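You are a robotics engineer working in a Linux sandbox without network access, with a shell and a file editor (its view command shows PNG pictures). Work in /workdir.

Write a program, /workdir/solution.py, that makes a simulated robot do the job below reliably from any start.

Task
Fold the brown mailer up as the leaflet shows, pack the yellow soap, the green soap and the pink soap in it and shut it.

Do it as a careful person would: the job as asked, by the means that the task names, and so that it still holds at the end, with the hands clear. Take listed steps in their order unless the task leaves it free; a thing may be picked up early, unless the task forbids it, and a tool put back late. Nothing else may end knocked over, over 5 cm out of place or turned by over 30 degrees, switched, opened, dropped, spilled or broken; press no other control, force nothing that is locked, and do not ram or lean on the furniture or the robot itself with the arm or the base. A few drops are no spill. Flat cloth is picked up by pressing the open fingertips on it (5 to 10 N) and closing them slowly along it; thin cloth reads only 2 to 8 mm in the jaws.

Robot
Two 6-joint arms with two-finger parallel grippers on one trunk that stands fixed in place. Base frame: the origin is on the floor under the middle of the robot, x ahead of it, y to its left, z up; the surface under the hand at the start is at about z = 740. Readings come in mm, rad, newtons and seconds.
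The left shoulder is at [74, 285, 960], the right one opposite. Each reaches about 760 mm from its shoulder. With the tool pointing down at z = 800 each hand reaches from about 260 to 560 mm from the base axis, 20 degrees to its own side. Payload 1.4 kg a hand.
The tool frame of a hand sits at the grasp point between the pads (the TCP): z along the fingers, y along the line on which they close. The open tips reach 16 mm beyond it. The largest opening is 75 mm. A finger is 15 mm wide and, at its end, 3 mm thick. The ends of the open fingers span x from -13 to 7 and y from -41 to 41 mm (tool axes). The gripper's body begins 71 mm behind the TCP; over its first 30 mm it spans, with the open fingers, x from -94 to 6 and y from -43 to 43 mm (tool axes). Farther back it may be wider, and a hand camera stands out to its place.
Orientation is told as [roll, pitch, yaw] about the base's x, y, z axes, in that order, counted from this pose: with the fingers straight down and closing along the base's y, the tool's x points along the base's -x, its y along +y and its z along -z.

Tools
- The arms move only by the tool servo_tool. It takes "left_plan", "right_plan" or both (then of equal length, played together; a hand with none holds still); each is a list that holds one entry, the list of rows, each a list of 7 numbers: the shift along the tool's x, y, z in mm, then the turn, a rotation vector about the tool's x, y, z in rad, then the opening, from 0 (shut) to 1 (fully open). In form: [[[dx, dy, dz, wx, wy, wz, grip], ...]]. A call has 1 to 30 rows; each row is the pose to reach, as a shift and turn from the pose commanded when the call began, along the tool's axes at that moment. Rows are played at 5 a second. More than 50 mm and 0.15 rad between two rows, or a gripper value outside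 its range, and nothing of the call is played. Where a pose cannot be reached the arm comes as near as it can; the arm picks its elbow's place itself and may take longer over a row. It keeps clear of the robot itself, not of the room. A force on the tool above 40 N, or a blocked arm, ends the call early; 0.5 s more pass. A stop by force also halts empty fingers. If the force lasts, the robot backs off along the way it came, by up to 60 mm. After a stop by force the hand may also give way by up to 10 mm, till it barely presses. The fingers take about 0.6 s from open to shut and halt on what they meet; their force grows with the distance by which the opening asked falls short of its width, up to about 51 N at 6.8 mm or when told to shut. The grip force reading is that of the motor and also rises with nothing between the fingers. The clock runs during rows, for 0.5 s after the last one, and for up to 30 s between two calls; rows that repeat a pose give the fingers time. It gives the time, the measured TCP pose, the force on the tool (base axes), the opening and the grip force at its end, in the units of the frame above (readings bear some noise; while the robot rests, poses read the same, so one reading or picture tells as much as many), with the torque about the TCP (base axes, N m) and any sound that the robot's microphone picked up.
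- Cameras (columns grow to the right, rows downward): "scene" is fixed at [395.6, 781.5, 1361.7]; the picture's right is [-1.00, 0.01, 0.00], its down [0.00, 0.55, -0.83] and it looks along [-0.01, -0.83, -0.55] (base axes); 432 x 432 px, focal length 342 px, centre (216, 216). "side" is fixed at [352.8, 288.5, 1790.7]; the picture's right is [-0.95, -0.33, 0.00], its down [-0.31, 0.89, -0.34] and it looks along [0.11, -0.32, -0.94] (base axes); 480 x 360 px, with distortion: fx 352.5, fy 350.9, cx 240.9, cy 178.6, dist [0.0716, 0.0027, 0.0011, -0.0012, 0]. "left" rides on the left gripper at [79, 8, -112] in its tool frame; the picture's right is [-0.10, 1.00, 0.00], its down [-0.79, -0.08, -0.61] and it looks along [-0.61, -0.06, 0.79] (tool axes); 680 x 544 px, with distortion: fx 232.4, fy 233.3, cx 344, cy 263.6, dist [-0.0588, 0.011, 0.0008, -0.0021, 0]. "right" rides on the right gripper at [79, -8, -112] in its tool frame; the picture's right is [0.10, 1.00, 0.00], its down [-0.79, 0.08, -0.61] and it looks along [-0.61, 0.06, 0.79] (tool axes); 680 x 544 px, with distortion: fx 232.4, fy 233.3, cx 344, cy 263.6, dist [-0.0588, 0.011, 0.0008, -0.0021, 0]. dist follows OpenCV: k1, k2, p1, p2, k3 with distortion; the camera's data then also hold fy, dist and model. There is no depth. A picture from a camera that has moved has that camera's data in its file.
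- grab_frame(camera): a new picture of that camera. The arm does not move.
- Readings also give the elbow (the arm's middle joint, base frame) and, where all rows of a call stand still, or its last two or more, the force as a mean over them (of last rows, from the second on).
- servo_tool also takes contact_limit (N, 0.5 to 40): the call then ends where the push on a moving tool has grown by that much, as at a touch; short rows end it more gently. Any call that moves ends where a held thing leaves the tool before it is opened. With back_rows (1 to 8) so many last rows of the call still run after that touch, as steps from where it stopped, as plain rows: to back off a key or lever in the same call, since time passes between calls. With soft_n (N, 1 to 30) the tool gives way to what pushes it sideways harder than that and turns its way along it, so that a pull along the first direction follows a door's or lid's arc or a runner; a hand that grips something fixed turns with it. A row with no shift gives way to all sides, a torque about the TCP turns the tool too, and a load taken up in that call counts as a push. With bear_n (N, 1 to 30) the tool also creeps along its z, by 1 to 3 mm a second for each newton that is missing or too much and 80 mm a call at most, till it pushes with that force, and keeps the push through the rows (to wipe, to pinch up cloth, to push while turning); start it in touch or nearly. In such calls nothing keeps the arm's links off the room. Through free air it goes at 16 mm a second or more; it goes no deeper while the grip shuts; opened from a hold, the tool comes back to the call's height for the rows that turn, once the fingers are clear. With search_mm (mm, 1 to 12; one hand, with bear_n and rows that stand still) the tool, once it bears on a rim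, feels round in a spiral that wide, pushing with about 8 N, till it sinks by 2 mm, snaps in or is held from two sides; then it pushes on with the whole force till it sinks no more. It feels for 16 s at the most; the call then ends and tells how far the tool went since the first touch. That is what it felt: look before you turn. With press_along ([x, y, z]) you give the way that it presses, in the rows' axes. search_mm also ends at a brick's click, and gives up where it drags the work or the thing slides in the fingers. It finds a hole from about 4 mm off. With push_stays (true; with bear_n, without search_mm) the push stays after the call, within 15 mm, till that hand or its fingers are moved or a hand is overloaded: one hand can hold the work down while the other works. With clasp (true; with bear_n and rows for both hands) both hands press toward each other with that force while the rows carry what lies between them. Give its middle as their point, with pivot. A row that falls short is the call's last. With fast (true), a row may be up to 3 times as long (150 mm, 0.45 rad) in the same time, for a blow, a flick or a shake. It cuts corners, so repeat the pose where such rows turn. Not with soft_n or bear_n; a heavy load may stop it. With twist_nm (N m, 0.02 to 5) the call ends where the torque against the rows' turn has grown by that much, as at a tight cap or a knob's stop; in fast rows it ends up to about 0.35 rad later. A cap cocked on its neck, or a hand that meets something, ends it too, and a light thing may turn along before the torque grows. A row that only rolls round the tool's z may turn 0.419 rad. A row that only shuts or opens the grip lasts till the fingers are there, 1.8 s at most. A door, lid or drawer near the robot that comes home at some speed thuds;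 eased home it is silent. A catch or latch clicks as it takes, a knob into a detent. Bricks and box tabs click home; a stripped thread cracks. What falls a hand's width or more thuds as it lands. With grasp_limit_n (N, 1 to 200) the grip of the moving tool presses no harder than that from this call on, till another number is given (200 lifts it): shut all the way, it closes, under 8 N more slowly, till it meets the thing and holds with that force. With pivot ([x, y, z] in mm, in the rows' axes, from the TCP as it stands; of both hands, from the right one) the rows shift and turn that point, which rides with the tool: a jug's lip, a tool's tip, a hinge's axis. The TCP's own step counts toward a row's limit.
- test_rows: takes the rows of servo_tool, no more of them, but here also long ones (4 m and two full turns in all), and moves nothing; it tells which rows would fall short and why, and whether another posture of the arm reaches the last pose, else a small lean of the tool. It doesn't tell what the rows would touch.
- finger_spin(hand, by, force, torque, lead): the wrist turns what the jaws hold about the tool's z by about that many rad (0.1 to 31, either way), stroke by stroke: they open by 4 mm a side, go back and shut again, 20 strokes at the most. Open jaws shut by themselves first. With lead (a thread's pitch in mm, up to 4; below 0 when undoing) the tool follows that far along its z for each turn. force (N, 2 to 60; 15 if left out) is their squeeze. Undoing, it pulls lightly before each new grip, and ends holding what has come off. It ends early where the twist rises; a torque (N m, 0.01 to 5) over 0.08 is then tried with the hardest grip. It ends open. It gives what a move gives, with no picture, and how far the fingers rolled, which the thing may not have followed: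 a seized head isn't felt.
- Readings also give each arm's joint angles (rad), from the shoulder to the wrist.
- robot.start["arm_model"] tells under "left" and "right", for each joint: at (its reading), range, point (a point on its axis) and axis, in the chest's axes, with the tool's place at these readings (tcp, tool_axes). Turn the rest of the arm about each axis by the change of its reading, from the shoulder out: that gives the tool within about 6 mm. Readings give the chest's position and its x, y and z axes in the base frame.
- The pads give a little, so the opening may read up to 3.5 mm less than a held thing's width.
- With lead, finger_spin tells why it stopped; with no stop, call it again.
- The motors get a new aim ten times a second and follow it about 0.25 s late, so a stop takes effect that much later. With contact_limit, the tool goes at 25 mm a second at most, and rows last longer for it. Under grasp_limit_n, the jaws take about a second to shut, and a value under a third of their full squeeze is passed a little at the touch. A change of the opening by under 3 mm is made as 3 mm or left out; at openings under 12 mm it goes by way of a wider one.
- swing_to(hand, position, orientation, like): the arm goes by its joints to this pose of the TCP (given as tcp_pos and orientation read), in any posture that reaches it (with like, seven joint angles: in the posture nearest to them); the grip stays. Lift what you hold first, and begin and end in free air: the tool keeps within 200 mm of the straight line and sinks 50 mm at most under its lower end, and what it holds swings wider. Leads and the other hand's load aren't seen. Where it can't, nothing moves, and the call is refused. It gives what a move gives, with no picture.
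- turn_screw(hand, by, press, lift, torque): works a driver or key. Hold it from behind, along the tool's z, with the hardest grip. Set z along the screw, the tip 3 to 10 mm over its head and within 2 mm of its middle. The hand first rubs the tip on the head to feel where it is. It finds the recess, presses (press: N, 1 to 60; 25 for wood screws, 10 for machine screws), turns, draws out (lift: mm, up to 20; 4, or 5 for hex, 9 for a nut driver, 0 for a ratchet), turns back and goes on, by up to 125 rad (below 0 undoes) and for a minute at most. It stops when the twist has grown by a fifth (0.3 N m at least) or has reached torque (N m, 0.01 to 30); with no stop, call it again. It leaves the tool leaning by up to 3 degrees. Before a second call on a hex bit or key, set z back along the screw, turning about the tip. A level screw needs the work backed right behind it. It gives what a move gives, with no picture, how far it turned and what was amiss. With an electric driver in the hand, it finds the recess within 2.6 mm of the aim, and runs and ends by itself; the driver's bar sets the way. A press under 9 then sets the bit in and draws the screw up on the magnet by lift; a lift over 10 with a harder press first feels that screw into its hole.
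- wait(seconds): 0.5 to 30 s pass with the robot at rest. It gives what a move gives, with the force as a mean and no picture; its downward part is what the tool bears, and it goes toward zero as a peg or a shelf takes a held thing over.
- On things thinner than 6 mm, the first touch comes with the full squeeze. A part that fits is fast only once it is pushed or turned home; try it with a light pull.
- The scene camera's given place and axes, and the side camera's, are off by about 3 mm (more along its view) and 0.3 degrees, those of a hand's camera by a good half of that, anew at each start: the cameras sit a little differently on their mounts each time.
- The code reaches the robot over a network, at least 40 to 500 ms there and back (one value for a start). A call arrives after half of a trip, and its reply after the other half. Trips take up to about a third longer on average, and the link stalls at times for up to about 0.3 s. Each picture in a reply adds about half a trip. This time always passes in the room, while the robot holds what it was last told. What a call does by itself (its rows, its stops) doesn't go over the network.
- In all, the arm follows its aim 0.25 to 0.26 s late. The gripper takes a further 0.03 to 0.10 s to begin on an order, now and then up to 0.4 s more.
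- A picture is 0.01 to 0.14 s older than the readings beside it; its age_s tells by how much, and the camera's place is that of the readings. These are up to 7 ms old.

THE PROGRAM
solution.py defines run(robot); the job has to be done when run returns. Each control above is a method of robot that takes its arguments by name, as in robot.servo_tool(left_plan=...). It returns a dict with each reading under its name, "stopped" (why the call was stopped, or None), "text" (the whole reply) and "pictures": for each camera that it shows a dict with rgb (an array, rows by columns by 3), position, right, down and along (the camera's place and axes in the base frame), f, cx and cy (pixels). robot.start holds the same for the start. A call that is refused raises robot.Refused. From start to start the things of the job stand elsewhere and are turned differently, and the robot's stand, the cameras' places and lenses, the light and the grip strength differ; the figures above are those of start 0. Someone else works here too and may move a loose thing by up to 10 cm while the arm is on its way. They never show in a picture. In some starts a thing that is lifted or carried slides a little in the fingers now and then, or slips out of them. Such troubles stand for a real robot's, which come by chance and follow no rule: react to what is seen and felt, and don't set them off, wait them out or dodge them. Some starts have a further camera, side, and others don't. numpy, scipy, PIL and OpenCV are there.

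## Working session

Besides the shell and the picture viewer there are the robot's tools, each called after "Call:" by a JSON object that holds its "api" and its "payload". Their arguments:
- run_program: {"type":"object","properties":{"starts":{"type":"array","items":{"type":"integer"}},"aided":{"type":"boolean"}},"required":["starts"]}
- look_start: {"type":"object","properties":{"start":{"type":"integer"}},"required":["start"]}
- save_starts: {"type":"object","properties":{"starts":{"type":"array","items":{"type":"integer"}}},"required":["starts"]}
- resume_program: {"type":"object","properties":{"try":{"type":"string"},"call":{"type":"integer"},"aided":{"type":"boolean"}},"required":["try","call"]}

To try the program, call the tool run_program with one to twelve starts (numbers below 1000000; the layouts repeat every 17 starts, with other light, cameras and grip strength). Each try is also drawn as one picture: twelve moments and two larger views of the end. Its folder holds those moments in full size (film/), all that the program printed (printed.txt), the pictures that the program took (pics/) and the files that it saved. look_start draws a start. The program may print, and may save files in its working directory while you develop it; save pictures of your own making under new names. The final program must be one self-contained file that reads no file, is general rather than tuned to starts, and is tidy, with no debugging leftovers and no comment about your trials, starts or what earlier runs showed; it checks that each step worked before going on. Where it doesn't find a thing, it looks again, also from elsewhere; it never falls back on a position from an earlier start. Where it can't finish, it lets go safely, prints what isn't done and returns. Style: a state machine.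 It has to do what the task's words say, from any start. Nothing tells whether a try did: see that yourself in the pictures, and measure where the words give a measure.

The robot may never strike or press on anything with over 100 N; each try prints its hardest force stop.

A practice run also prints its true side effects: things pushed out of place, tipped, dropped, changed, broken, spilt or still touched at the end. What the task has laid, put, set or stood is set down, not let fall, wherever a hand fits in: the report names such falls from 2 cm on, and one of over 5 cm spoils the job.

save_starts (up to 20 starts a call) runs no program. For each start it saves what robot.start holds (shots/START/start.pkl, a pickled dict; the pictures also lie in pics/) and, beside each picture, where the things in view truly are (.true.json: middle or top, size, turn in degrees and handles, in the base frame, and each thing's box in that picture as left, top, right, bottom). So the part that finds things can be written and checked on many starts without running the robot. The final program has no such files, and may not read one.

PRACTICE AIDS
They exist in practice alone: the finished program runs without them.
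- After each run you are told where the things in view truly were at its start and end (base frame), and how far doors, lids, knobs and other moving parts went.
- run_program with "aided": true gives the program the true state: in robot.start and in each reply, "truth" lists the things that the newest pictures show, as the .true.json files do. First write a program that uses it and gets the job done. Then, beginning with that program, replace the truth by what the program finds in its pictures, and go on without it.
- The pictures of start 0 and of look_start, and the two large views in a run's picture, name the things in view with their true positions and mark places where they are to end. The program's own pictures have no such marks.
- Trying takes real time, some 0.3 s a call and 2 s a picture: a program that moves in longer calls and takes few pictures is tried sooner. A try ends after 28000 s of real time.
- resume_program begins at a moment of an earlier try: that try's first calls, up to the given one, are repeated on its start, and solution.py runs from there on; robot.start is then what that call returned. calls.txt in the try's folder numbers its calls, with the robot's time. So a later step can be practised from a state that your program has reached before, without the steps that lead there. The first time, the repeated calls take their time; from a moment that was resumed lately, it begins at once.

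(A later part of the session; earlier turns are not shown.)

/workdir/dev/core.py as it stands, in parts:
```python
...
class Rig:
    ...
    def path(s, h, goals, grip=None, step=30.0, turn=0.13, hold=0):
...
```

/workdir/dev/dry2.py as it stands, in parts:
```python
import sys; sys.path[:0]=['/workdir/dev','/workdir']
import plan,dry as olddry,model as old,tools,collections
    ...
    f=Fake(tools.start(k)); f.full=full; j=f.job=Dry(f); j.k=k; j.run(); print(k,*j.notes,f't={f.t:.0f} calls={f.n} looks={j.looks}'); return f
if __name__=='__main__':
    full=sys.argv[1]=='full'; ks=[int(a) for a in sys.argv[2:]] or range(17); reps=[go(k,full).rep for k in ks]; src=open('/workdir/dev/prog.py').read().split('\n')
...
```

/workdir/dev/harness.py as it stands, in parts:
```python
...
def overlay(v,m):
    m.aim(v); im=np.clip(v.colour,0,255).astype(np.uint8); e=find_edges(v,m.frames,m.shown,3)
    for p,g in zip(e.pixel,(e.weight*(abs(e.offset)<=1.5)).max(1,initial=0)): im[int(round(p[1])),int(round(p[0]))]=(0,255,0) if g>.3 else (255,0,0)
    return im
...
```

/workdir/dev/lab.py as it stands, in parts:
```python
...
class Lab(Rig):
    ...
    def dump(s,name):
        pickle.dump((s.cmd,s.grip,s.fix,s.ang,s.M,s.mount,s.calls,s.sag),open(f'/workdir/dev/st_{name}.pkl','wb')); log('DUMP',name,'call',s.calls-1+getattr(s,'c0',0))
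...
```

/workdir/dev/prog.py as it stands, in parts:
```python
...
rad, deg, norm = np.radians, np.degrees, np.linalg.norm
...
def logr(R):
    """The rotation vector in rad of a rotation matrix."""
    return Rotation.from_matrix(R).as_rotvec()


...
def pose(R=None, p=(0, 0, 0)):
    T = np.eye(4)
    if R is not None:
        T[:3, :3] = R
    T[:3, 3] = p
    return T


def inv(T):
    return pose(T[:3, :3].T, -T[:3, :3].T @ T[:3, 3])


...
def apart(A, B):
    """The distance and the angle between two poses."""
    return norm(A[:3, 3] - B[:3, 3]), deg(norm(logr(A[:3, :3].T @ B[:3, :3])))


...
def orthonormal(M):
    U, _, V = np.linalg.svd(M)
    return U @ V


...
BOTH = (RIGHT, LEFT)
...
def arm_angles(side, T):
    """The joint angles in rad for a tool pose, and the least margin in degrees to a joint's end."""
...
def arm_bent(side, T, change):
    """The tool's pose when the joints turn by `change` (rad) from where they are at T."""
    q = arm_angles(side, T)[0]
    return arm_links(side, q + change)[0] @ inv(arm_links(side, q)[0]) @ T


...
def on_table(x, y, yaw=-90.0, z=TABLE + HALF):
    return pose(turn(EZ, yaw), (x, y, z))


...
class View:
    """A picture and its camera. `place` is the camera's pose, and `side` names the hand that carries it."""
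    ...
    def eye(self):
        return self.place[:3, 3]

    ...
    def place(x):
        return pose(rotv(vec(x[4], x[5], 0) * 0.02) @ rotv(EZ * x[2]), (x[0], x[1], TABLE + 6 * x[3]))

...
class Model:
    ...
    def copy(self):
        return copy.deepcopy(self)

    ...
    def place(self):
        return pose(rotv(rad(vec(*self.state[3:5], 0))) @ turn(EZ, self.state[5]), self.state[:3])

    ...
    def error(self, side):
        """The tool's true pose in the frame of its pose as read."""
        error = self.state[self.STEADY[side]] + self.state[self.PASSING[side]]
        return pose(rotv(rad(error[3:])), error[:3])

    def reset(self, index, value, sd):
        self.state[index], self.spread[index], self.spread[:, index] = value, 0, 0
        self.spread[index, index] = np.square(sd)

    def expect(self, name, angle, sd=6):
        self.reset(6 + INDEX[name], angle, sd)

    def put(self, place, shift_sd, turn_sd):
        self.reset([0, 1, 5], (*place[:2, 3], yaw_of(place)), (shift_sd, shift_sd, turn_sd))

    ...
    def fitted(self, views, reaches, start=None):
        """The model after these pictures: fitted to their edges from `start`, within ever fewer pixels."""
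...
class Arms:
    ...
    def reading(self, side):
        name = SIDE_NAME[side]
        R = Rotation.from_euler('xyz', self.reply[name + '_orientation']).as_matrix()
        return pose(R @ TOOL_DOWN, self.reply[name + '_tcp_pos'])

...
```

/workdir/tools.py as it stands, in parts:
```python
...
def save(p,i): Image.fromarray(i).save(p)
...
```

View /workdir/tmp/m.png

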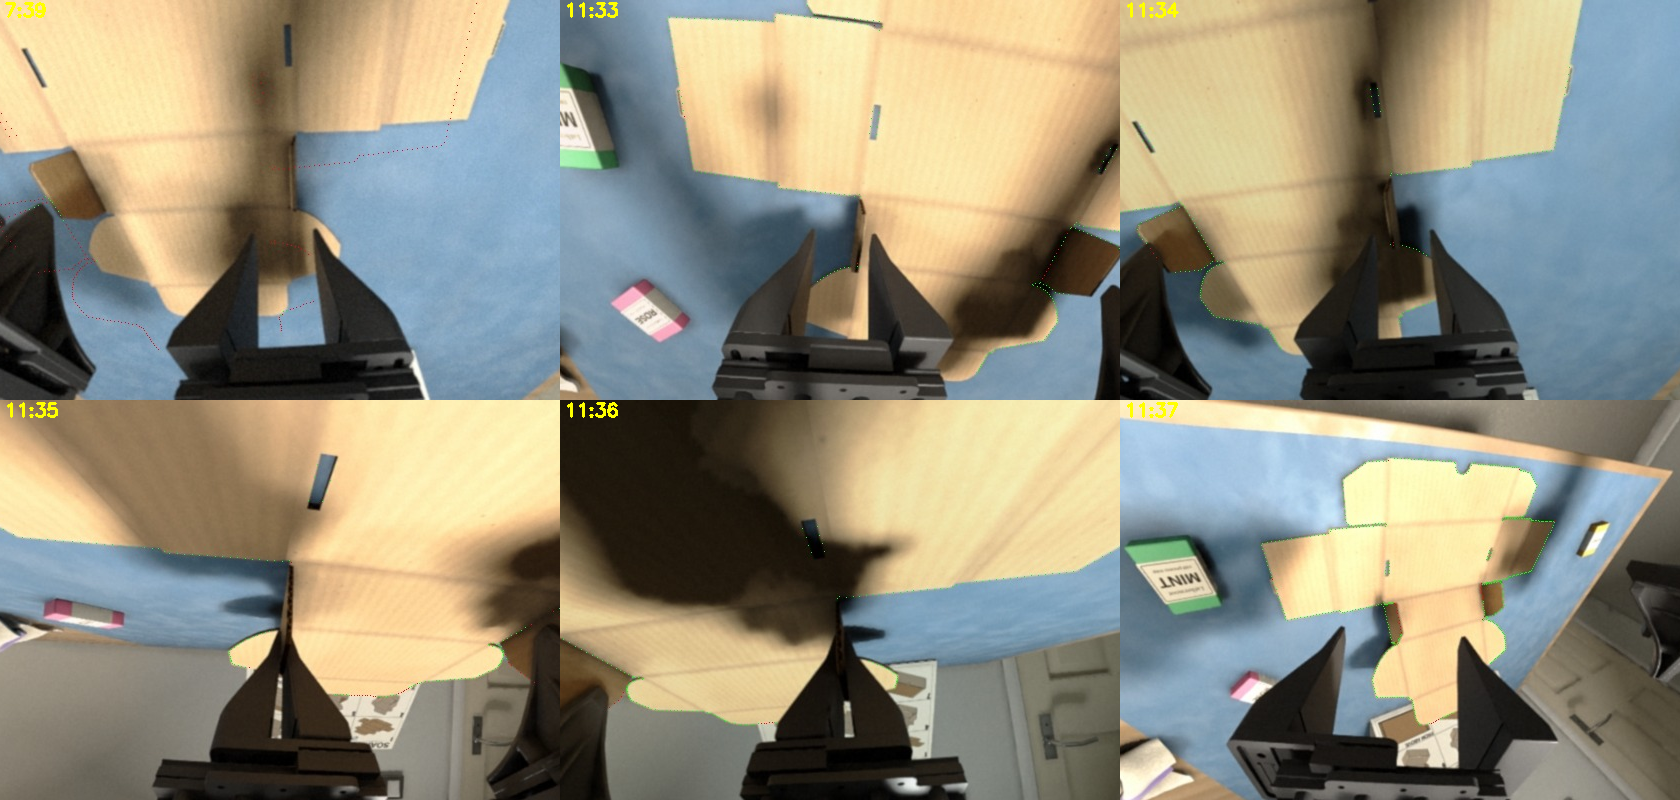

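```bash
cd /workdir; cat > dev/u3.py <<'E'
"""True hand poses from free fits with the box at its true place; saved to tmp/err_RUN.pkl"""
import sys,glob,pickle; sys.path[:0]=['/workdir/dev']
from prog import *
import prog
np.set_printoptions(precision=1,suppress=True,linewidth=200)
def load(f):
    d=pickle.load(open(f,'rb')); v=View(d['pic'],d['side']); v.reading=d['reading']; v.mount=d['mount']
    v.hidden=np.unpackbits(d['hidden'])[:v.hidden.size].reshape(v.hidden.shape); v.mat&=v.hidden==0; v.card&=v.hidden==0
    return d,v
if __name__=='__main__':
  for run in sys.argv[1:]:
    out=[]; L=open(f'/workdir/runs/{run}/log.txt').read().split('\n')
    for f in sorted(glob.glob(f'/workdir/runs/{run}/d*.pkl')):
        d,v=load(f); b=d['box']; h=d['side']; n=int(f[-7:-4])
        if not b or b['tilt']: continue
        m=d['after'].copy(); rel=inv(m.place)@v.reading@m.error(h)
        m.put(on_table(*b['centre'][:2],b['yaw']),.01,.01); m.reset([2,3,4],(741.5,0,0),(.01,.01,.01))
        for k,a in d['true'].items(): m.expect(k,a,1)
        E=inv(v.reading)@m.place@rel
        m.reset(m.STEADY[h],np.r_[E[:3,3],deg(logr(E[:3,:3]))],[20]*3+[6]*3); m.reset(m.PASSING[h],np.zeros(6),[.01]*6)
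        m=m.fitted([v],(10,6,4,3,3)); T=v.reading@m.error(h)
        tag=next((l.split()[0] for l in L if f' v{n} ' in l),'')
        out.append(dict(n=n,h=h,reading=v.reading,true=T,ag=m.agreement,tag=tag,free=d['k'].get('free',True),sd=np.sqrt(np.diag(m.spread)[m.STEADY[h]]),cov=m.spread[np.ix_(m.STEADY[h],m.STEADY[h])],box=(*b['centre'][:2],b['yaw'])))
    pickle.dump(out,open(f'/workdir/tmp/err_{run}.pkl','wb'))
E
python3 dev/u3.py 082_start7 082_start11 082_start0 082_start2 080_start7 080_start2 080_start0; cat > dev/u4.py <<'E'
import sys,pickle; sys.path[:0]=['/workdir/dev']
from prog import *
np.set_printoptions(precision=1,suppress=True,linewidth=200,sign=' ',floatmode='fixed')
run,h=sys.argv[1],int(sys.argv[2])
for r in pickle.load(open(f'/workdir/tmp/err_{run}.pkl','rb')):
    if r['h']!=h or r['ag']<.6: continue
    q=arm_angles(h,r['reading'])[0]; dq=deg(arm_angles(h,r['true'])[0]-q); E=inv(r['reading'])@r['true']
    print(f"{r['n']:2d} {r['tag'][:8]:8s}",deg(q).round().astype(int),'dq',dq,'dp',r['true'][:3,3]-r['reading'][:3,3],'E',E[:3,3],deg(logr(E[:3,:3])))
E
python3 dev/u4.py 082_start11 1; echo; python3 dev/u4.py 082_start7 -1
```

```text
 0 find     [   9   12  100   55   64   14] dq [-1.4  2.5 -3.2  4.1 -2.3 -2.3] dp [ 0.1 -3.7  2.5] E [-0.7 -2.2 -3.9] [-1.4  2.8  0.4]
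 2 survey   [  18   17  102   43   68   22] dq [-1.5  2.2 -2.8  3.5 -2.3 -2.4] dp [ 1.0 -5.5  0.2] E [-1.3 -4.8 -2.4] [-0.9  2.7  0.1]
 4 survey   [  18   17  102   42   69   24] dq [-1.5  1.9 -2.3  3.7 -2.4 -2.7] dp [-1.5 -6.3  0.1] E [ 1.0 -5.6 -3.2] [-0.8  3.0 -0.1]
 6 centre   [ 22  45  89  42  84  22] dq [-1.9  2.1 -3.8  4.1 -2.1 -2.5] dp [ 4.1 -7.8  1.7] E [-4.1 -7.6 -2.5] [-1.1  2.7 -0.4]
 8 centre   [  22   36  111   25   84   22] dq [-1.8  1.4 -2.8  4.0 -2.4 -2.2] dp [ 0.7 -5.9  2.3] E [-0.9 -5.6 -3.0] [-1.2  3.0 -0.1]
10 centre   [  22   32  119   21   84   22] dq [-1.8  1.5 -2.7  3.9 -2.3 -2.4] dp [ 0.9 -5.4  1.9] E [-1.1 -5.0 -2.6] [-1.1  3.0 -0.3]
12 survey   [  16    8  112   41   69   22] dq [-1.6  1.9 -2.2  3.5 -2.6 -2.5] dp [-1.9 -4.7  0.8] E [ 1.4 -3.8 -3.1] [-1.2  3.0  0.1]
15 fold_bac [ 21  53  75  47  83  21] dq [-1.8  3.0 -5.5  5.8 -2.2 -2.1] dp [ 2.4 -8.8  1.7] E [-2.5 -8.5 -2.8] [-0.9  3.5  0.1]
16 fold_bac [ 20  50  81  41  78  21] dq [-1.5  2.8 -5.1  5.7 -2.2 -2.3] dp [ 1.1 -6.7  1.7] E [-1.3 -6.2 -3.2] [-0.9  3.5 -0.1]
17 fold_bac [ 20  50  81  41  78  21] dq [-1.5  2.8 -5.1  5.6 -2.2 -2.2] dp [ 1.8 -6.5  1.9] E [-2.0 -5.9 -3.3] [-0.9  3.4 -0.1]
18 fold_bac [ 20  50  80  42  78  21] dq [-1.3  2.4 -4.6  5.4 -2.1 -2.1] dp [ 0.4 -5.9  2.9] E [-0.7 -5.1 -4.2] [-0.9  3.3 -0.2]
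19 survey   [  16    7  113   41   68   22] dq [-1.4  1.5 -1.8  3.3 -2.4 -2.5] dp [-2.6 -4.6  1.1] E [ 2.0 -3.7 -3.5] [-1.0  2.8 -0.0]
22 fold_bac [ 21  52  76  47  83  21] dq [-1.6  2.4 -4.7  5.0 -2.0 -2.1] dp [ 2.4 -7.9  2.3] E [-2.5 -7.5 -3.4] [-0.9  3.0 -0.1]
23 fold_fla [ 23  50  77  42  73  25] dq [-1.8  2.4 -4.4  5.4 -2.1 -2.4] dp [  1.3 -10.4   1.3] E [-1.6 -9.4 -4.7] [-0.6  3.3  0.4]
24 survey   [  17    7  113   40   69   23] dq [-1.8  1.7 -1.8  3.2 -2.6 -2.6] dp [-1.5 -6.0  0.3] E [ 1.0 -5.2 -3.1] [-1.1  2.8  0.2]
26 pin      [ 30  63  56  55  84  30] dq [-1.9  4.2 -7.4  6.7 -2.5 -2.6] dp [  2.9 -10.5  -0.5] E [ -3.0 -10.5  -1.0] [-0.5  3.9 -0.2]
31 survey   [  17    7  113   40   69   24] dq [-1.9  1.6 -1.7  3.1 -2.9 -2.8] dp [-1.7 -5.9  0.8] E [ 0.9 -4.9 -3.6] [-1.3  2.8 -0.0]
33 raise_ba [ 28  71  30  81  90  28] dq [ -1.6  10.5 -15.9  13.1  -1.9  -2.1] dp [-12.5 -16.5 -13.3] E [ 12.1 -16.3  13.9] [ 1.7  7.8 -0.3]
35 raise_ba [ 42  31 125 -21 121  31] dq [-2.4  1.3 -1.7  2.2 -3.4 -3.2] dp [ 6.5 -9.7 -9.3] E [  3.0 -10.2  10.5] [-0.3  3.0 -2.6]
37 survey   [  13   12  107   42   67   20] dq [-1.7  1.7 -2.1  3.6 -2.3 -2.6] dp [-1.6 -6.7  0.8] E [ 0.9 -5.6 -4.0] [-1.0  2.7  0.2]
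40 survey   [  13   17  101   45   67   18] dq [-1.3  1.8 -2.4  3.6 -2.4 -2.5] dp [-1.7 -4.4  1.2] E [ 1.1 -3.4 -3.4] [-1.2  2.7 -0.1]
42 centre   [ 20  43  92  42  85  20] dq [-1.5  1.9 -3.5  3.9 -2.0 -2.7] dp [ 2.6 -5.7  2.1] E [-2.7 -5.4 -2.7] [-1.2  2.6 -0.9]
44 centre   [  22   42  100   30   87   23] dq [-2.0  1.3 -2.4  3.6 -2.0 -2.1] dp [ 1.0 -9.6  1.4] E [-1.3 -9.4 -2.2] [-0.7  2.8  0.1]
46 centre   [  24   39  106   27   87   25] dq [-2.1  1.3 -2.3  3.4 -1.8 -2.3] dp [ 1.8 -9.9  0.9] E [-2.1 -9.7 -1.7] [-0.5  2.7 -0.0]
48 survey   [  14   13  107   42   68   21] dq [-1.6  1.2 -1.5  3.0 -2.8 -2.1] dp [-3.4 -4.6  1.6] E [ 2.6 -3.4 -4.0] [-1.6  2.7  0.4]
51 survey   [  13   14  105   43   67   20] dq [-1.3  1.5 -2.0  3.4 -2.2 -2.1] dp [-2.6 -4.2  1.6] E [ 2.0 -3.1 -3.7] [-1.1  2.6  0.2]
54 survey   [  13   15  103   44   67   19] dq [-1.3  1.5 -2.0  3.4 -2.2 -2.1] dp [-2.6 -4.2  1.7] E [ 2.0 -3.0 -3.8] [-1.1  2.6  0.2]
57 survey   [  12   17  101   45   67   18] dq [-1.3  1.6 -2.2  3.5 -2.2 -1.9] dp [-2.2 -4.2  1.6] E [ 1.6 -3.0 -3.7] [-1.1  2.6  0.4]
59 centre   [ 19  45  89  43  85  19] dq [-1.7  1.9 -3.4  3.8 -2.1 -2.2] dp [ 2.5 -6.8  1.9] E [-2.6 -6.5 -2.5] [-1.3  2.6 -0.2]
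61 centre   [  23   42  100   31   87   24] dq [-2.1  1.5 -2.8  3.9 -2.0 -2.4] dp [  1.8 -10.0   1.3] E [-2.1 -9.8 -2.1] [-0.7  2.9 -0.1]
63 centre   [  24   39  105   28   87   25] dq [-2.1  1.4 -2.7  3.8 -2.0 -2.3] dp [ 1.8 -9.4  1.2] E [-2.2 -9.2 -2.0] [-0.6  2.9 -0.0]
65 survey   [  14   14  105   43   68   21] dq [-1.3  1.2 -1.6  3.2 -2.4 -1.8] dp [-3.8 -4.2  1.3] E [ 3.1 -3.2 -3.7] [-1.2  2.7  0.5]

 1 find     [   9   12  100   54   65   13] dq [ 1.1 -4.8  4.7 -5.2  3.8  6.3] dp [-0.3 -0.9  3.8] E [-0.1 -2.6 -3.0] [-2.0 -5.3 -3.2]
 3 survey   [-2 26 90 61 61 -2] dq [ 0.3 -4.4  5.1 -4.7  3.1  4.2] dp [-4.0  3.4  0.7] E [ 4.0  2.5 -2.5] [-3.1 -3.4 -2.1]
 5 survey   [-2 25 91 60 60 -1] dq [ 0.6 -4.6  5.5 -5.8  3.4  5.6] dp [-1.9  1.3 -0.1] E [ 1.9  1.2 -0.7] [-3.2 -4.1 -2.8]
 7 centre   [ 17  61  60  61  79  15] dq [ 1.3 -5.1  8.9 -9.7  3.3  6.1] dp [ 5.2 -7.3 -0.7] E [-5.5 -7.0  1.5] [-1.3 -6.4 -3.9]
 9 centre   [  30   42  102   34   82   26] dq [ 1.7 -3.8  5.4 -7.2  3.7  7.6] dp [ 3.3 -8.3  2.4] E [-3.8 -8.3 -1.2] [-0.4 -6.4 -5.3]
11 centre   [  36   39  106   31   82   32] dq [ 2.3 -3.5  4.7 -6.7  4.3  7.9] dp [  3.0 -10.6   2.8] E [ -3.7 -10.7  -1.4] [-0.2 -6.7 -5.1]
13 centre   [  38   40  106   32   82   34] dq [ 2.0 -3.4  4.6 -6.8  4.1  7.7] dp [  3.8 -10.3   2.2] E [ -4.4 -10.3  -0.9] [ 0.2 -6.6 -5.1]
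15 survey   [   7   10  110   53   64    6] dq [ 1.1 -5.3  5.0 -4.7  2.9  5.8] dp [-4.6 -1.7  2.3] E [ 4.3 -2.8 -1.5] [-2.0 -4.5 -2.6]
17 centre   [ 21  47  88  47  80  19] dq [ 1.8 -4.3  6.4 -8.4  3.9  7.3] dp [ 5.2 -8.9  0.3] E [-5.6 -8.7  0.6] [-1.2 -7.0 -4.6]
19 centre   [ 19  47  93  41  79  15] dq [ 2.0 -4.1  6.0 -7.5  3.4  6.8] dp [ 2.0 -9.6  2.1] E [-2.6 -9.7 -0.5] [-1.5 -6.0 -3.9]
21 centre   [ 19  44  97  38  79  15] dq [ 1.9 -4.0  5.7 -7.3  3.4  6.9] dp [ 2.5 -9.1  2.2] E [-3.1 -9.1 -0.6] [-1.5 -6.0 -4.1]
23 survey   [   5   12  109   54   63    4] dq [ 1.2 -4.8  4.4 -4.8  2.7  5.5] dp [-2.1 -2.7  2.3] E [ 1.9 -3.6 -0.8] [-2.1 -4.4 -2.2]
24 pin      [ 23  63  58  60  78  17] dq [ 1.8 -5.0  8.7 -9.1  3.7  6.5] dp [  1.5 -10.1  -0.9] E [-2.7 -9.6  2.7] [-1.7 -5.9 -3.8]
30 survey   [   4   12  109   55   62    3] dq [ 0.8 -5.1  4.8 -5.2  2.7  5.3] dp [-1.7 -0.6  1.9] E [ 1.6 -1.5 -1.4] [-2.1 -4.8 -2.1]
32 fold_bac [ 14  57  69  57  78   7] dq [ 1.2 -4.5  7.7 -8.3  3.6  6.4] dp [ 2.7 -4.5 -0.9] E [-3.3 -4.0  1.5] [-2.6 -5.5 -4.2]
33 fold_bac [ 12  56  70  57  73   3] dq [ 1.5 -4.5  7.3 -7.8  3.6  6.3] dp [ 0.9 -5.6 -0.2] E [-1.8 -5.1  1.6] [-3.2 -4.8 -3.6]
34 fold_bac [ 12  57  70  56  72   4] dq [ 1.4 -4.5  7.3 -7.8  3.6  6.3] dp [ 1.0 -5.6 -0.2] E [-1.8 -5.1  1.7] [-3.0 -4.7 -3.5]
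35 fold_fla [ 15  56  68  57  67   7] dq [ 1.2 -4.4  7.3 -7.6  3.9  6.3] dp [ 0.5 -3.7 -1.3] E [-1.2 -2.8  2.5] [-3.1 -4.6 -3.4]
37 survey   [   5   11  109   54   61    4] dq [ 1.2 -4.9  4.5 -5.2  3.1  5.8] dp [-1.3 -1.8  1.6] E [ 1.1 -2.4 -0.6] [-2.4 -4.7 -2.2]
```

```bash
cd /workdir; cat > dev/u5.py <<'E'
import sys,glob,pickle; sys.path[:0]=['/workdir/dev']
from prog import *
np.set_printoptions(precision=1,suppress=True,linewidth=200)
for run in sys.argv[1:]:
    ref={}; out=[]
    for f in sorted(glob.glob(f'/workdir/runs/{run}/d*.pkl')):
        d=pickle.load(open(f,'rb')); p=d['pic']; M=inv(d['reading'])@pose(orthonormal(np.array([p[k] for k in ('right','down','along')]).T),p['position'])
        R=ref.setdefault(d['side'],M); D=M@inv(R); a=apart(D,np.eye(4))
        if a[0]>1: out.append(f"{f[-7:-4]}:{a[0]:.1f}/{a[1]:.1f}")
    print(run,*out); print({k:(v if k!='rgb' else 0) for k,v in p.items()})
E
python3 dev/u5.py 082_start7 082_start11 082_start0 082_start2 | cut -c1-600; python3 dev/u4.py 082_start0 1 | tail -12;  python3 dev/u4.py 082_start2 1 | tail -12
```

```text
082_start7 002:2.5/0.4 003:2.9/1.3 006:4.1/0.9 007:5.2/1.2 014:1.8/0.8 015:3.2/1.4 016:4.4/0.9 017:4.8/1.2 022:1.8/0.7 023:2.4/1.2 024:2.1/0.4 025:3.4/0.6 026:1.5/0.2 027:1.4/0.4 030:1.7/1.3 031:3.1/0.6 032:2.1/0.5 037:1.1/0.8 038:1.5/0.4 039:6.9/1.4 040:1.6/0.8 041:2.4/0.9 042:1.1/0.4 043:2.7/1.0
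{'position': array([ 291.4,  257.6, 1013.4]), 'right': array([ 0.2,  0.9, -0.5]), 'down': array([0.8, 0.2, 0.6]), 'along': array([ 0.6, -0.5, -0.6]), 'f': 232.4, 'cx': 344.0, 'cy': 263.6, 'fy': 233.3, 'dist': array([-0.1,  0. ,  0. , -0. ,  0. ]), 'model': 'radial', 'age_s': 0.081, 'rgb': 0}
082_start11 002:2.4/0.4 006:3.4/0.8 007:5.2/1.3 012:1.2/0.5 013:2.7/1.3 015:1.3/0.2 017:1.3/0.4 018:1.5/0.4 020:1.5/1.1 021:1.7/0.5 022:2.5/0.6 025:1.7/0.7 026:2.0/0.6 027:2.3/0.5 030:1.2/0.2 032:2.0/1.0 033:3.3/0.7 034:1.4/0.2 035:1.3/0.6 036:2.0/0.5 039:1.8/0.6 041:1.5/0.8 042:3.8/1.0 043:5.0/1.3 048:2.3/0.9 049:2.9/1.2 050:1.6/0.7 052:2.0/0.7 053:1.7/0.6 055:1.9/0.6 056:2.0/0.6 058:1.6/0.6 059:3.8/0.9 060:5.3/1.3 066:1.2/0.5
{'position': array([ 292. ,  251. , 1010.4]), 'right': array([ 0.2,  0.9, -0.5]), 'down': array([0.7, 0.3, 0.7]), 'along': array([ 0.7, -0.4, -0.5]), 'f': 232.4, 'cx': 344.0, 'cy': 263.6, 'fy': 233.3, 'dist': array([-0.1,  0. ,  0. , -0. ,  0. ]), 'model': 'radial', 'age_s': 0.032, 'rgb': 0}
082_start0 002:2.0/0.4 003:2.9/0.7 004:3.1/0.6 005:4.6/1.2 009:1.1/0.1 012:2.1/0.5 013:2.3/0.4 018:1.1/0.9 019:2.0/0.4 020:1.9/0.4 025:1.1/0.6 026:2.3/1.0 027:3.1/0.7 029:2.1/0.6 030:1.7/0.7 031:2.9/1.4 032:1.6/0.6 035:1.9/0.5 036:1.2/0.4 038:2.2/0.6 041:2.2/0.6 042:1.1/0.4
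{'position': array([ 297.9,  197.1, 1014.5]), 'right': array([ 0. ,  0.9, -0.4]), 'down': array([0.7, 0.3, 0.6]), 'along': array([ 0.7, -0.3, -0.6]), 'f': 232.4, 'cx': 344.0, 'cy': 263.6, 'fy': 233.3, 'dist': array([-0.1,  0. ,  0. , -0. ,  0. ]), 'model': 'radial', 'age_s': 0.031, 'rgb': 0}
082_start2 002:3.5/0.8 003:1.6/1.1 006:3.8/0.8 007:5.9/1.4 014:1.8/0.9 015:2.2/1.6 016:2.3/0.6 017:2.5/0.6 018:1.6/0.2 019:1.5/0.3 021:1.5/0.6 022:2.1/1.3 023:2.4/0.6 024:2.0/0.6 029:4.6/1.3 030:6.3/1.8 031:1.8/0.6 032:3.3/0.8 033:1.7/0.9 034:3.5/1.5 035:2.7/0.7 037:1.6/0.9 038:2.9/0.7 040:1.5/0.7 041:2.8/0.8 043:1.9/0.7 044:2.9/0.7 046:1.3/0.7
{'position': array([ 279. ,  247.9, 1009.4]), 'right': array([ 0.1,  0.9, -0.5]), 'down': array([0.7, 0.3, 0.6]), 'along': array([ 0.7, -0.4, -0.6]), 'f': 232.4, 'cx': 344.0, 'cy': 263.6, 'fy': 233.3, 'dist': array([-0.1,  0. ,  0. , -0. ,  0. ]), 'model': 'radial', 'age_s': 0.042, 'rgb': 0}
24 survey   [   4    6  115   48   62    9] dq [ 0.3 -0.7  0.1  0.6  1.2  1.1] dp [-2.2 -1.3  1.3] E [ 1.9 -0.5 -2.0] [ 1.2 -0.1  0.9]
26 raise_ba [ 21  53  64  65  86  25] dq [ 0.1  1.6 -3.0  2.5  1.1  1.1] dp [ 2.2 -1.2  0.6] E [-2.2 -1.0 -0.7] [ 1.5  0.5  1.1]
28 raise_ba [ 35  25 135 -18 116  30] dq [ 0.2  0.1 -0.3  0.4  1.3  1.1] dp [ 1.2 -1.2  1.0] E [-1.6 -1.1  0.2] [ 1.1 -0.5  0.9]
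30 survey   [   4   14  106   49   63    9] dq [ 0.1 -1.0  0.7  0.4  1.1  1.3] dp [-4.4 -1.4  1.4] E [ 4.0 -0.5 -2.5] [ 1.1 -0.0  1.3]
32 pry_fron [ 46  37 107  35  92 -45] dq [ 0.0  0.0 -0.3  0.6  1.3  1.4] dp [ 1.2 -2.7  2.0] E [ 2.8 -1.2 -1.9] [ 0.7  1.1  1.3]
33 survey   [   5   15  104   49   63    8] dq [ 0.2 -0.7  0.3  0.5  1.3  1.6] dp [-2.9 -1.2  1.0] E [ 2.7 -0.5 -1.9] [ 1.3  0.0  1.5]
35 pry_fron [ 47  37 106  36  92 -44] dq [ 0.2  0.1 -0.4  0.6  1.3  1.1] dp [ 0.8 -1.8  1.5] E [ 1.8 -0.8 -1.4] [ 0.7  1.1  0.9]
36 survey   [   5   15  104   49   62    8] dq [ 0.4 -0.9  0.6  0.2  1.4  1.9] dp [-3.2 -0.3  0.9] E [ 3.0  0.2 -1.4] [ 1.3 -0.1  1.5]
38 pry_fron [ 47  38 105  36  92 -43] dq [ 0.2  0.2 -0.7  0.9  1.2  1.4] dp [ 1.2 -1.1  2.0] E [ 1.1 -1.3 -1.9] [ 0.7  1.1  1.2]
39 survey   [   5   15  104   49   62    8] dq [ 0.3 -0.9  0.7 -0.0  1.3  1.9] dp [-3.0 -0.3  0.6] E [ 2.9  0.1 -1.1] [ 1.2 -0.2  1.6]
41 pry_fron [ 47  38 104  37  92 -42] dq [ 0.2  0.4 -0.9  0.8  1.4  1.6] dp [ 1.9 -0.4  1.6] E [ 0.4 -1.9 -1.5] [ 0.8  1.1  1.3]
42 survey   [   5   16  103   49   63    9] dq [ 0.3 -0.7  0.3  0.4  1.4  1.8] dp [-2.3 -1.0  1.2] E [ 2.1 -0.3 -1.8] [ 1.3 -0.1  1.5]
18 fold_bac [ 18  48  85  43  75  17] dq [ 0.4 -0.1 -0.4  0.5  0.8 -0.8] dp [-0.1 -0.3  0.9] E [ 0.1 -0.0 -1.0] [ 0.8 -0.0 -1.1]
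19 fold_bac [ 17  48  85  43  75  17] dq [ 0.4 -0.5  0.2  0.1  0.9 -0.7] dp [-0.3 -0.1  1.7] E [ 0.3  0.3 -1.6] [ 0.8 -0.4 -1.1]
20 fold_fla [ 20  48  82  44  70  21] dq [ 0.2 -0.5  0.3  0.1  1.3 -0.7] dp [-0.4 -2.5  0.5] E [ 0.4 -2.2 -1.4] [ 1.2 -0.4 -1.0]
21 survey   [  13    6  115   44   65   19] dq [ 0.4 -1.3  0.9 -0.3  0.8 -0.7] dp [-3.2 -1.0  1.3] E [ 2.9 -0.3 -2.0] [ 0.5 -0.7 -1.4]
23 pin      [ 29  57  68  52  80  28] dq [ 0.2  0.7 -1.3  0.8  0.5 -1.0] dp [ 1.5  0.2 -1.1] E [-1.5 -0.0  1.1] [ 0.5 -0.0 -1.1]
27 survey   [  12    5  116   44   64   18] dq [ 0.3 -1.1  0.4  0.1  1.2 -0.6] dp [-1.7 -2.2  1.3] E [ 1.4 -1.3 -2.4] [ 1.0 -0.7 -1.1]
29 raise_ba [ 27  60  51  71  86  25] dq [ 0.2  1.4 -2.7  2.4  0.8 -0.8] dp [-0.4 -1.7  0.9] E [ 0.5 -1.6 -0.9] [ 1.2  0.6 -1.0]
33 survey   [  11   14  105   46   65   18] dq [ 0.3 -0.5 -0.2  0.6  0.5 -1.4] dp [-1.6 -1.0  2.0] E [ 1.3  0.1 -2.4] [ 0.5 -0.0 -1.7]
36 survey   [  11   15  104   47   64   17] dq [ 0.4 -1.2  0.7 -0.0  1.4 -0.2] dp [-2.3 -1.9  1.9] E [ 1.9 -0.8 -2.9] [ 1.1 -0.7 -0.8]
39 survey   [  12   15  105   46   64   17] dq [ 0.3 -0.4 -0.2  0.4  1.2 -1.2] dp [-0.4 -1.9  0.8] E [ 0.2 -1.3 -1.7] [ 1.0 -0.3 -1.6]
42 survey   [  12   14  106   45   64   18] dq [ 0.4 -0.4 -0.2  0.5  1.1 -1.4] dp [-0.8 -1.3  1.0] E [ 0.6 -0.7 -1.6] [ 1.0 -0.2 -1.8]
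45 survey   [  12   13  107   46   63   17] dq [ 0.4 -0.6 -0.1  0.4  1.2 -1.1] dp [-1.1 -1.5  1.3] E [ 0.9 -0.7 -2.0] [ 1.0 -0.3 -1.5]
```

```bash
cd /workdir; python3 - <<'E'
s=open('dev/u3.py').read()
s=s.replace("        if not b or b['tilt']: continue\n","        M=ref.setdefault(h,inv(v.reading)@v.place); fresh=v.place@inv(M)\n        if not b or b['tilt']: continue\n").replace("out=[]; L=","out=[]; ref={}; L=").replace("reading=v.reading,true=T","reading=fresh,stale=v.reading,true=T")
open('dev/u3.py','w').write(s)
E
python3 dev/u3.py 082_start7 082_start11 082_start0 082_start2 080_start7 080_start2 080_start0; cat > dev/u6.py <<'E'
import sys,pickle,glob; sys.path[:0]=['/workdir/dev']
from prog import *
np.set_printoptions(precision=1,suppress=True,linewidth=200,sign=' ',floatmode='fixed')
def basis(h,T):
    B=[]
    for s in np.eye(6)*1e-4:
        E=inv(T)@arm_bent(h,T,s); B.append(np.r_[E[:3,3],deg(logr(E[:3,:3]))]/deg(1e-4))
    return np.array(B).T
for st in (0,2,7,11):
  for h in BOTH:
    R=[r for f in glob.glob(f'/workdir/tmp/err_*_start{st}.pkl') for r in pickle.load(open(f,'rb')) if r['h']==h and r['ag']>.6]
    e=[];W=[];J=[];Wd=[]
    for r in R:
        E=inv(r['reading'])@r['true']; e.append(np.r_[E[:3,3],deg(logr(E[:3,:3]))]); C=r['cov']+np.diag([1.5,1.5,1,.4,.4,.5])**2; W.append(np.linalg.inv(np.linalg.cholesky(C))); J.append(basis(h,r['reading']))
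    for name,F,sd in (('tool',lambda J:np.eye(6),[20]*6),('joint',lambda J:J,[8]*6),('joint+shift',lambda J:np.c_[J,np.eye(6)[:,:3]],[8]*6+[30]*3),('joint+tool',lambda J:np.c_[J,np.eye(6)],[8]*6+[30]*3+[5]*3)):
        A=np.vstack([w@F(j) for w,j in zip(W,J)]+[np.diag(1/np.array(sd))]); b=np.concatenate([w@x for w,x in zip(W,e)]+[np.zeros(len(sd))]); x=np.linalg.lstsq(A,b,rcond=None)[0]
        res=np.array([y-F(j)@x for y,j in zip(e,J)]); print(st,h,len(R),f'{name:12s}','rms',np.sqrt((res**2).mean(0)),'max',abs(res[:,:3]).max().round(1),'x',x)
E
python3 dev/u6.py
```

```text
0 1 43 tool         rms [ 1.8  0.7  0.6  0.4  0.4  0.2] max 4.7 x [ 0.8 -0.9 -1.8  1.4  0.2  1.1]
0 1 43 joint        rms [ 1.4  0.8  0.6  0.2  0.3  0.2] max 4.7 x [ 0.2 -0.2 -0.4  0.9  1.4  1.2]
0 1 43 joint+shift  rms [ 1.4  0.8  0.5  0.2  0.3  0.2] max 4.5 x [ 0.1 -0.1 -0.3  0.8  1.4  1.1  0.3  1.3 -0.4]
0 1 43 joint+tool   rms [ 1.4  0.8  0.6  0.2  0.3  0.2] max 4.6 x [ 0.1 -0.0 -0.4  1.0  1.5  0.8  0.1  1.5 -0.3 -0.1 -0.1  0.3]
0 -1 37 tool         rms [ 1.5  1.1  0.8  0.1  0.3  0.3] max 2.9 x [ 0.8  1.7 -2.6  0.7 -0.4  3.2]
0 -1 37 joint        rms [ 1.2  1.1  1.4  0.2  0.3  0.3] max 3.1 x [-0.2 -0.7  0.6 -0.4 -0.6 -3.3]
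0 -1 37 joint+shift  rms [ 1.4  1.0  0.7  0.2  0.3  0.3] max 3.5 x [-0.5 -0.1  0.5 -0.9 -0.6 -3.5  2.7 -2.1 -3.2]
0 -1 37 joint+tool   rms [ 1.5  1.0  0.7  0.2  0.3  0.3] max 3.2 x [-0.4 -0.1  0.5 -0.6  0.6 -2.5  2.5 -4.8 -3.6  1.3  0.1  1.1]
2 1 41 tool         rms [ 1.9  0.8  0.7  0.2  0.3  0.2] max 5.0 x [ 1.2 -1.3 -1.7  1.0 -0.4 -1.0]
2 1 41 joint        rms [ 1.6  0.8  1.1  0.2  0.3  0.2] max 3.9 x [ 0.3 -0.5  0.2  0.2  1.1 -0.7]
2 1 41 joint+shift  rms [ 1.7  0.7  0.7  0.2  0.3  0.2] max 4.3 x [ 0.2 -0.1  0.0 -0.1  1.1 -0.8  2.0  0.9 -1.9]
2 1 41 joint+tool   rms [ 1.7  0.7  0.7  0.2  0.3  0.2] max 4.0 x [ 0.2 -0.1  0.1 -0.1  1.9 -0.5  2.7  3.1 -2.3 -0.8  0.3 -0.3]
2 -1 45 tool         rms [ 2.4  1.6  0.9  0.5  0.6  0.5] max 6.3 x [-0.6 -1.3 -1.8 -1.2 -1.9 -1.0]
2 -1 45 joint        rms [ 2.3  1.8  2.2  0.2  0.5  0.3] max 6.0 x [ 0.5 -1.4  1.3 -1.7  1.5  2.0]
2 -1 45 joint+shift  rms [ 2.4  1.7  1.1  0.2  0.5  0.3] max 5.7 x [  0.9  -0.1   1.9  -3.7   1.5   2.4   1.8  -0.4 -10.4]
2 -1 45 joint+tool   rms [ 2.1  1.3  0.9  0.3  0.4  0.4] max 4.4 x [ 1.0  0.1  1.2 -2.2  1.3  1.6 -0.1  0.0 -8.7 -0.1 -1.2 -0.6]
7 1 41 tool         rms [ 1.4  1.4  0.7  0.2  0.3  0.3] max 3.9 x [ 1.1 -3.6 -2.4  0.6  1.0  0.0]
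7 1 41 joint        rms [ 1.5  0.9  0.8  0.2  0.3  0.2] max 4.9 x [-0.4  0.3 -0.8  1.8  0.1 -0.7]
7 1 41 joint+shift  rms [ 1.2  0.9  0.7  0.2  0.3  0.2] max 2.6 x [-0.5 -0.1  0.6  1.0  0.0 -0.8 -3.4  3.0 -1.8]
7 1 41 joint+tool   rms [ 1.2  0.9  0.7  0.2  0.3  0.2] max 2.7 x [-0.6 -0.2  0.6  1.0 -0.3 -0.6 -3.8  2.0 -1.6  0.3 -0.1 -0.3]
7 -1 39 tool         rms [ 3.3  4.4  1.7  1.1  0.9  0.7] max 13.6 x [-0.1 -4.6 -0.4 -2.7 -4.9 -3.7]
7 -1 39 joint        rms [ 4.6  2.8  4.4  0.3  1.0  0.3] max 12.1 x [ 1.2 -3.4  4.5 -5.5  3.2  6.3]
7 -1 39 joint+shift  rms [ 2.9  2.0  1.7  0.2  0.4  0.3] max 12.0 x [ 0.8 -0.4  1.4 -6.2  3.5  6.2 17.1 -4.2 -8.3]
7 -1 39 joint+tool   rms [ 2.7  1.7  1.7  0.2  0.4  0.3] max 12.0 x [ 1.1 -0.3  1.4 -5.5  4.8  4.6 14.1 -8.3 -9.6  1.5 -0.7 -1.6]
11 1 32 tool         rms [ 2.3  2.9  3.5  0.5  0.9  0.5] max 14.0 x [ 0.7 -7.1 -2.3 -0.8  3.0  0.0]
11 1 32 joint        rms [ 2.5  1.7  2.8  0.4  0.7  0.3] max 11.7 x [-1.6  1.7 -2.6  3.9 -2.1 -2.1]
11 1 32 joint+shift  rms [ 2.0  1.2  2.7  0.4  0.7  0.3] max 14.1 x [-1.1  0.6 -2.3  4.7 -2.1 -1.6 -4.0 -4.4  5.3]
11 1 32 joint+tool   rms [ 1.9  1.1  2.7  0.4  0.7  0.3] max 14.4 x [ -1.1   0.5  -2.3   4.6  -4.5  -1.3  -6.3 -11.0   6.3   2.3  -0.8  -0.3]
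11 -1 35 tool         rms [ 2.9  1.2  1.4  0.9  0.6  0.6] max 7.0 x [ 1.3  2.7 -1.2 -2.5  1.7 -3.3]
11 -1 35 joint        rms [ 2.0  1.4  1.4  0.2  0.3  0.3] max 6.3 x [ 0.3  0.8 -1.8  2.8  2.6  3.1]
11 -1 35 joint+shift  rms [ 2.0  1.6  1.0  0.2  0.3  0.3] max 6.1 x [ 0.2  0.1 -1.4  3.2  2.5  3.1 -2.0  0.6  3.3]
11 -1 35 joint+tool   rms [ 1.7  1.5  0.8  0.3  0.3  0.3] max 5.3 x [ 0.2 -0.1 -1.1  2.5  2.9  2.3 -1.0 -0.9  2.8  0.3  0.6 -0.9]
```

```bash
cd /workdir; cat > dev/u7.py <<'E'
import sys; sys.path[:0]=['/workdir/dev','/workdir']
from u3 import *
import harness,tools
d,v=load('/workdir/runs/082_start11/d033.pkl'); a=harness.overlay(v,d['before']); b=harness.overlay(v,d['after'])
print(d['box'],d['pic']['age_s'],d['after'].state[:6],d['before'].state[:6],d['after'].error(1)[:3,3],deg(logr(d['after'].error(1)[:3,:3])))
tools.save('/workdir/tmp/m.png',np.hstack([a,b]))
E
python3 dev/u7.py; grep -n "^9[2-6] " runs/082_start11/calls.txt
```

```text
{'name': 'brown mailer', 'centre': [381.0, 31.0, 742.0], 'size': [196.0, 103.0, 3.0], 'yaw': -90.0, 'tilt': 0, 'foot_top_z': [740.0, 743.0]} 0.043 [388.8  38.9 741.9  -0.1  -0.6 -88.8] [382.8  32.7 741.5   0.1   0.1 -90.2] [ 4.5 -6.6 10.2] [ 2.1  5.9 -1.5]
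92:92 128.2 s grab_frame
93:93 131.3 s servo_tool
94:94 131.4 s grab_frame
95:95 131.6 s grab_frame
96:96 133.5 s servo_tool
```

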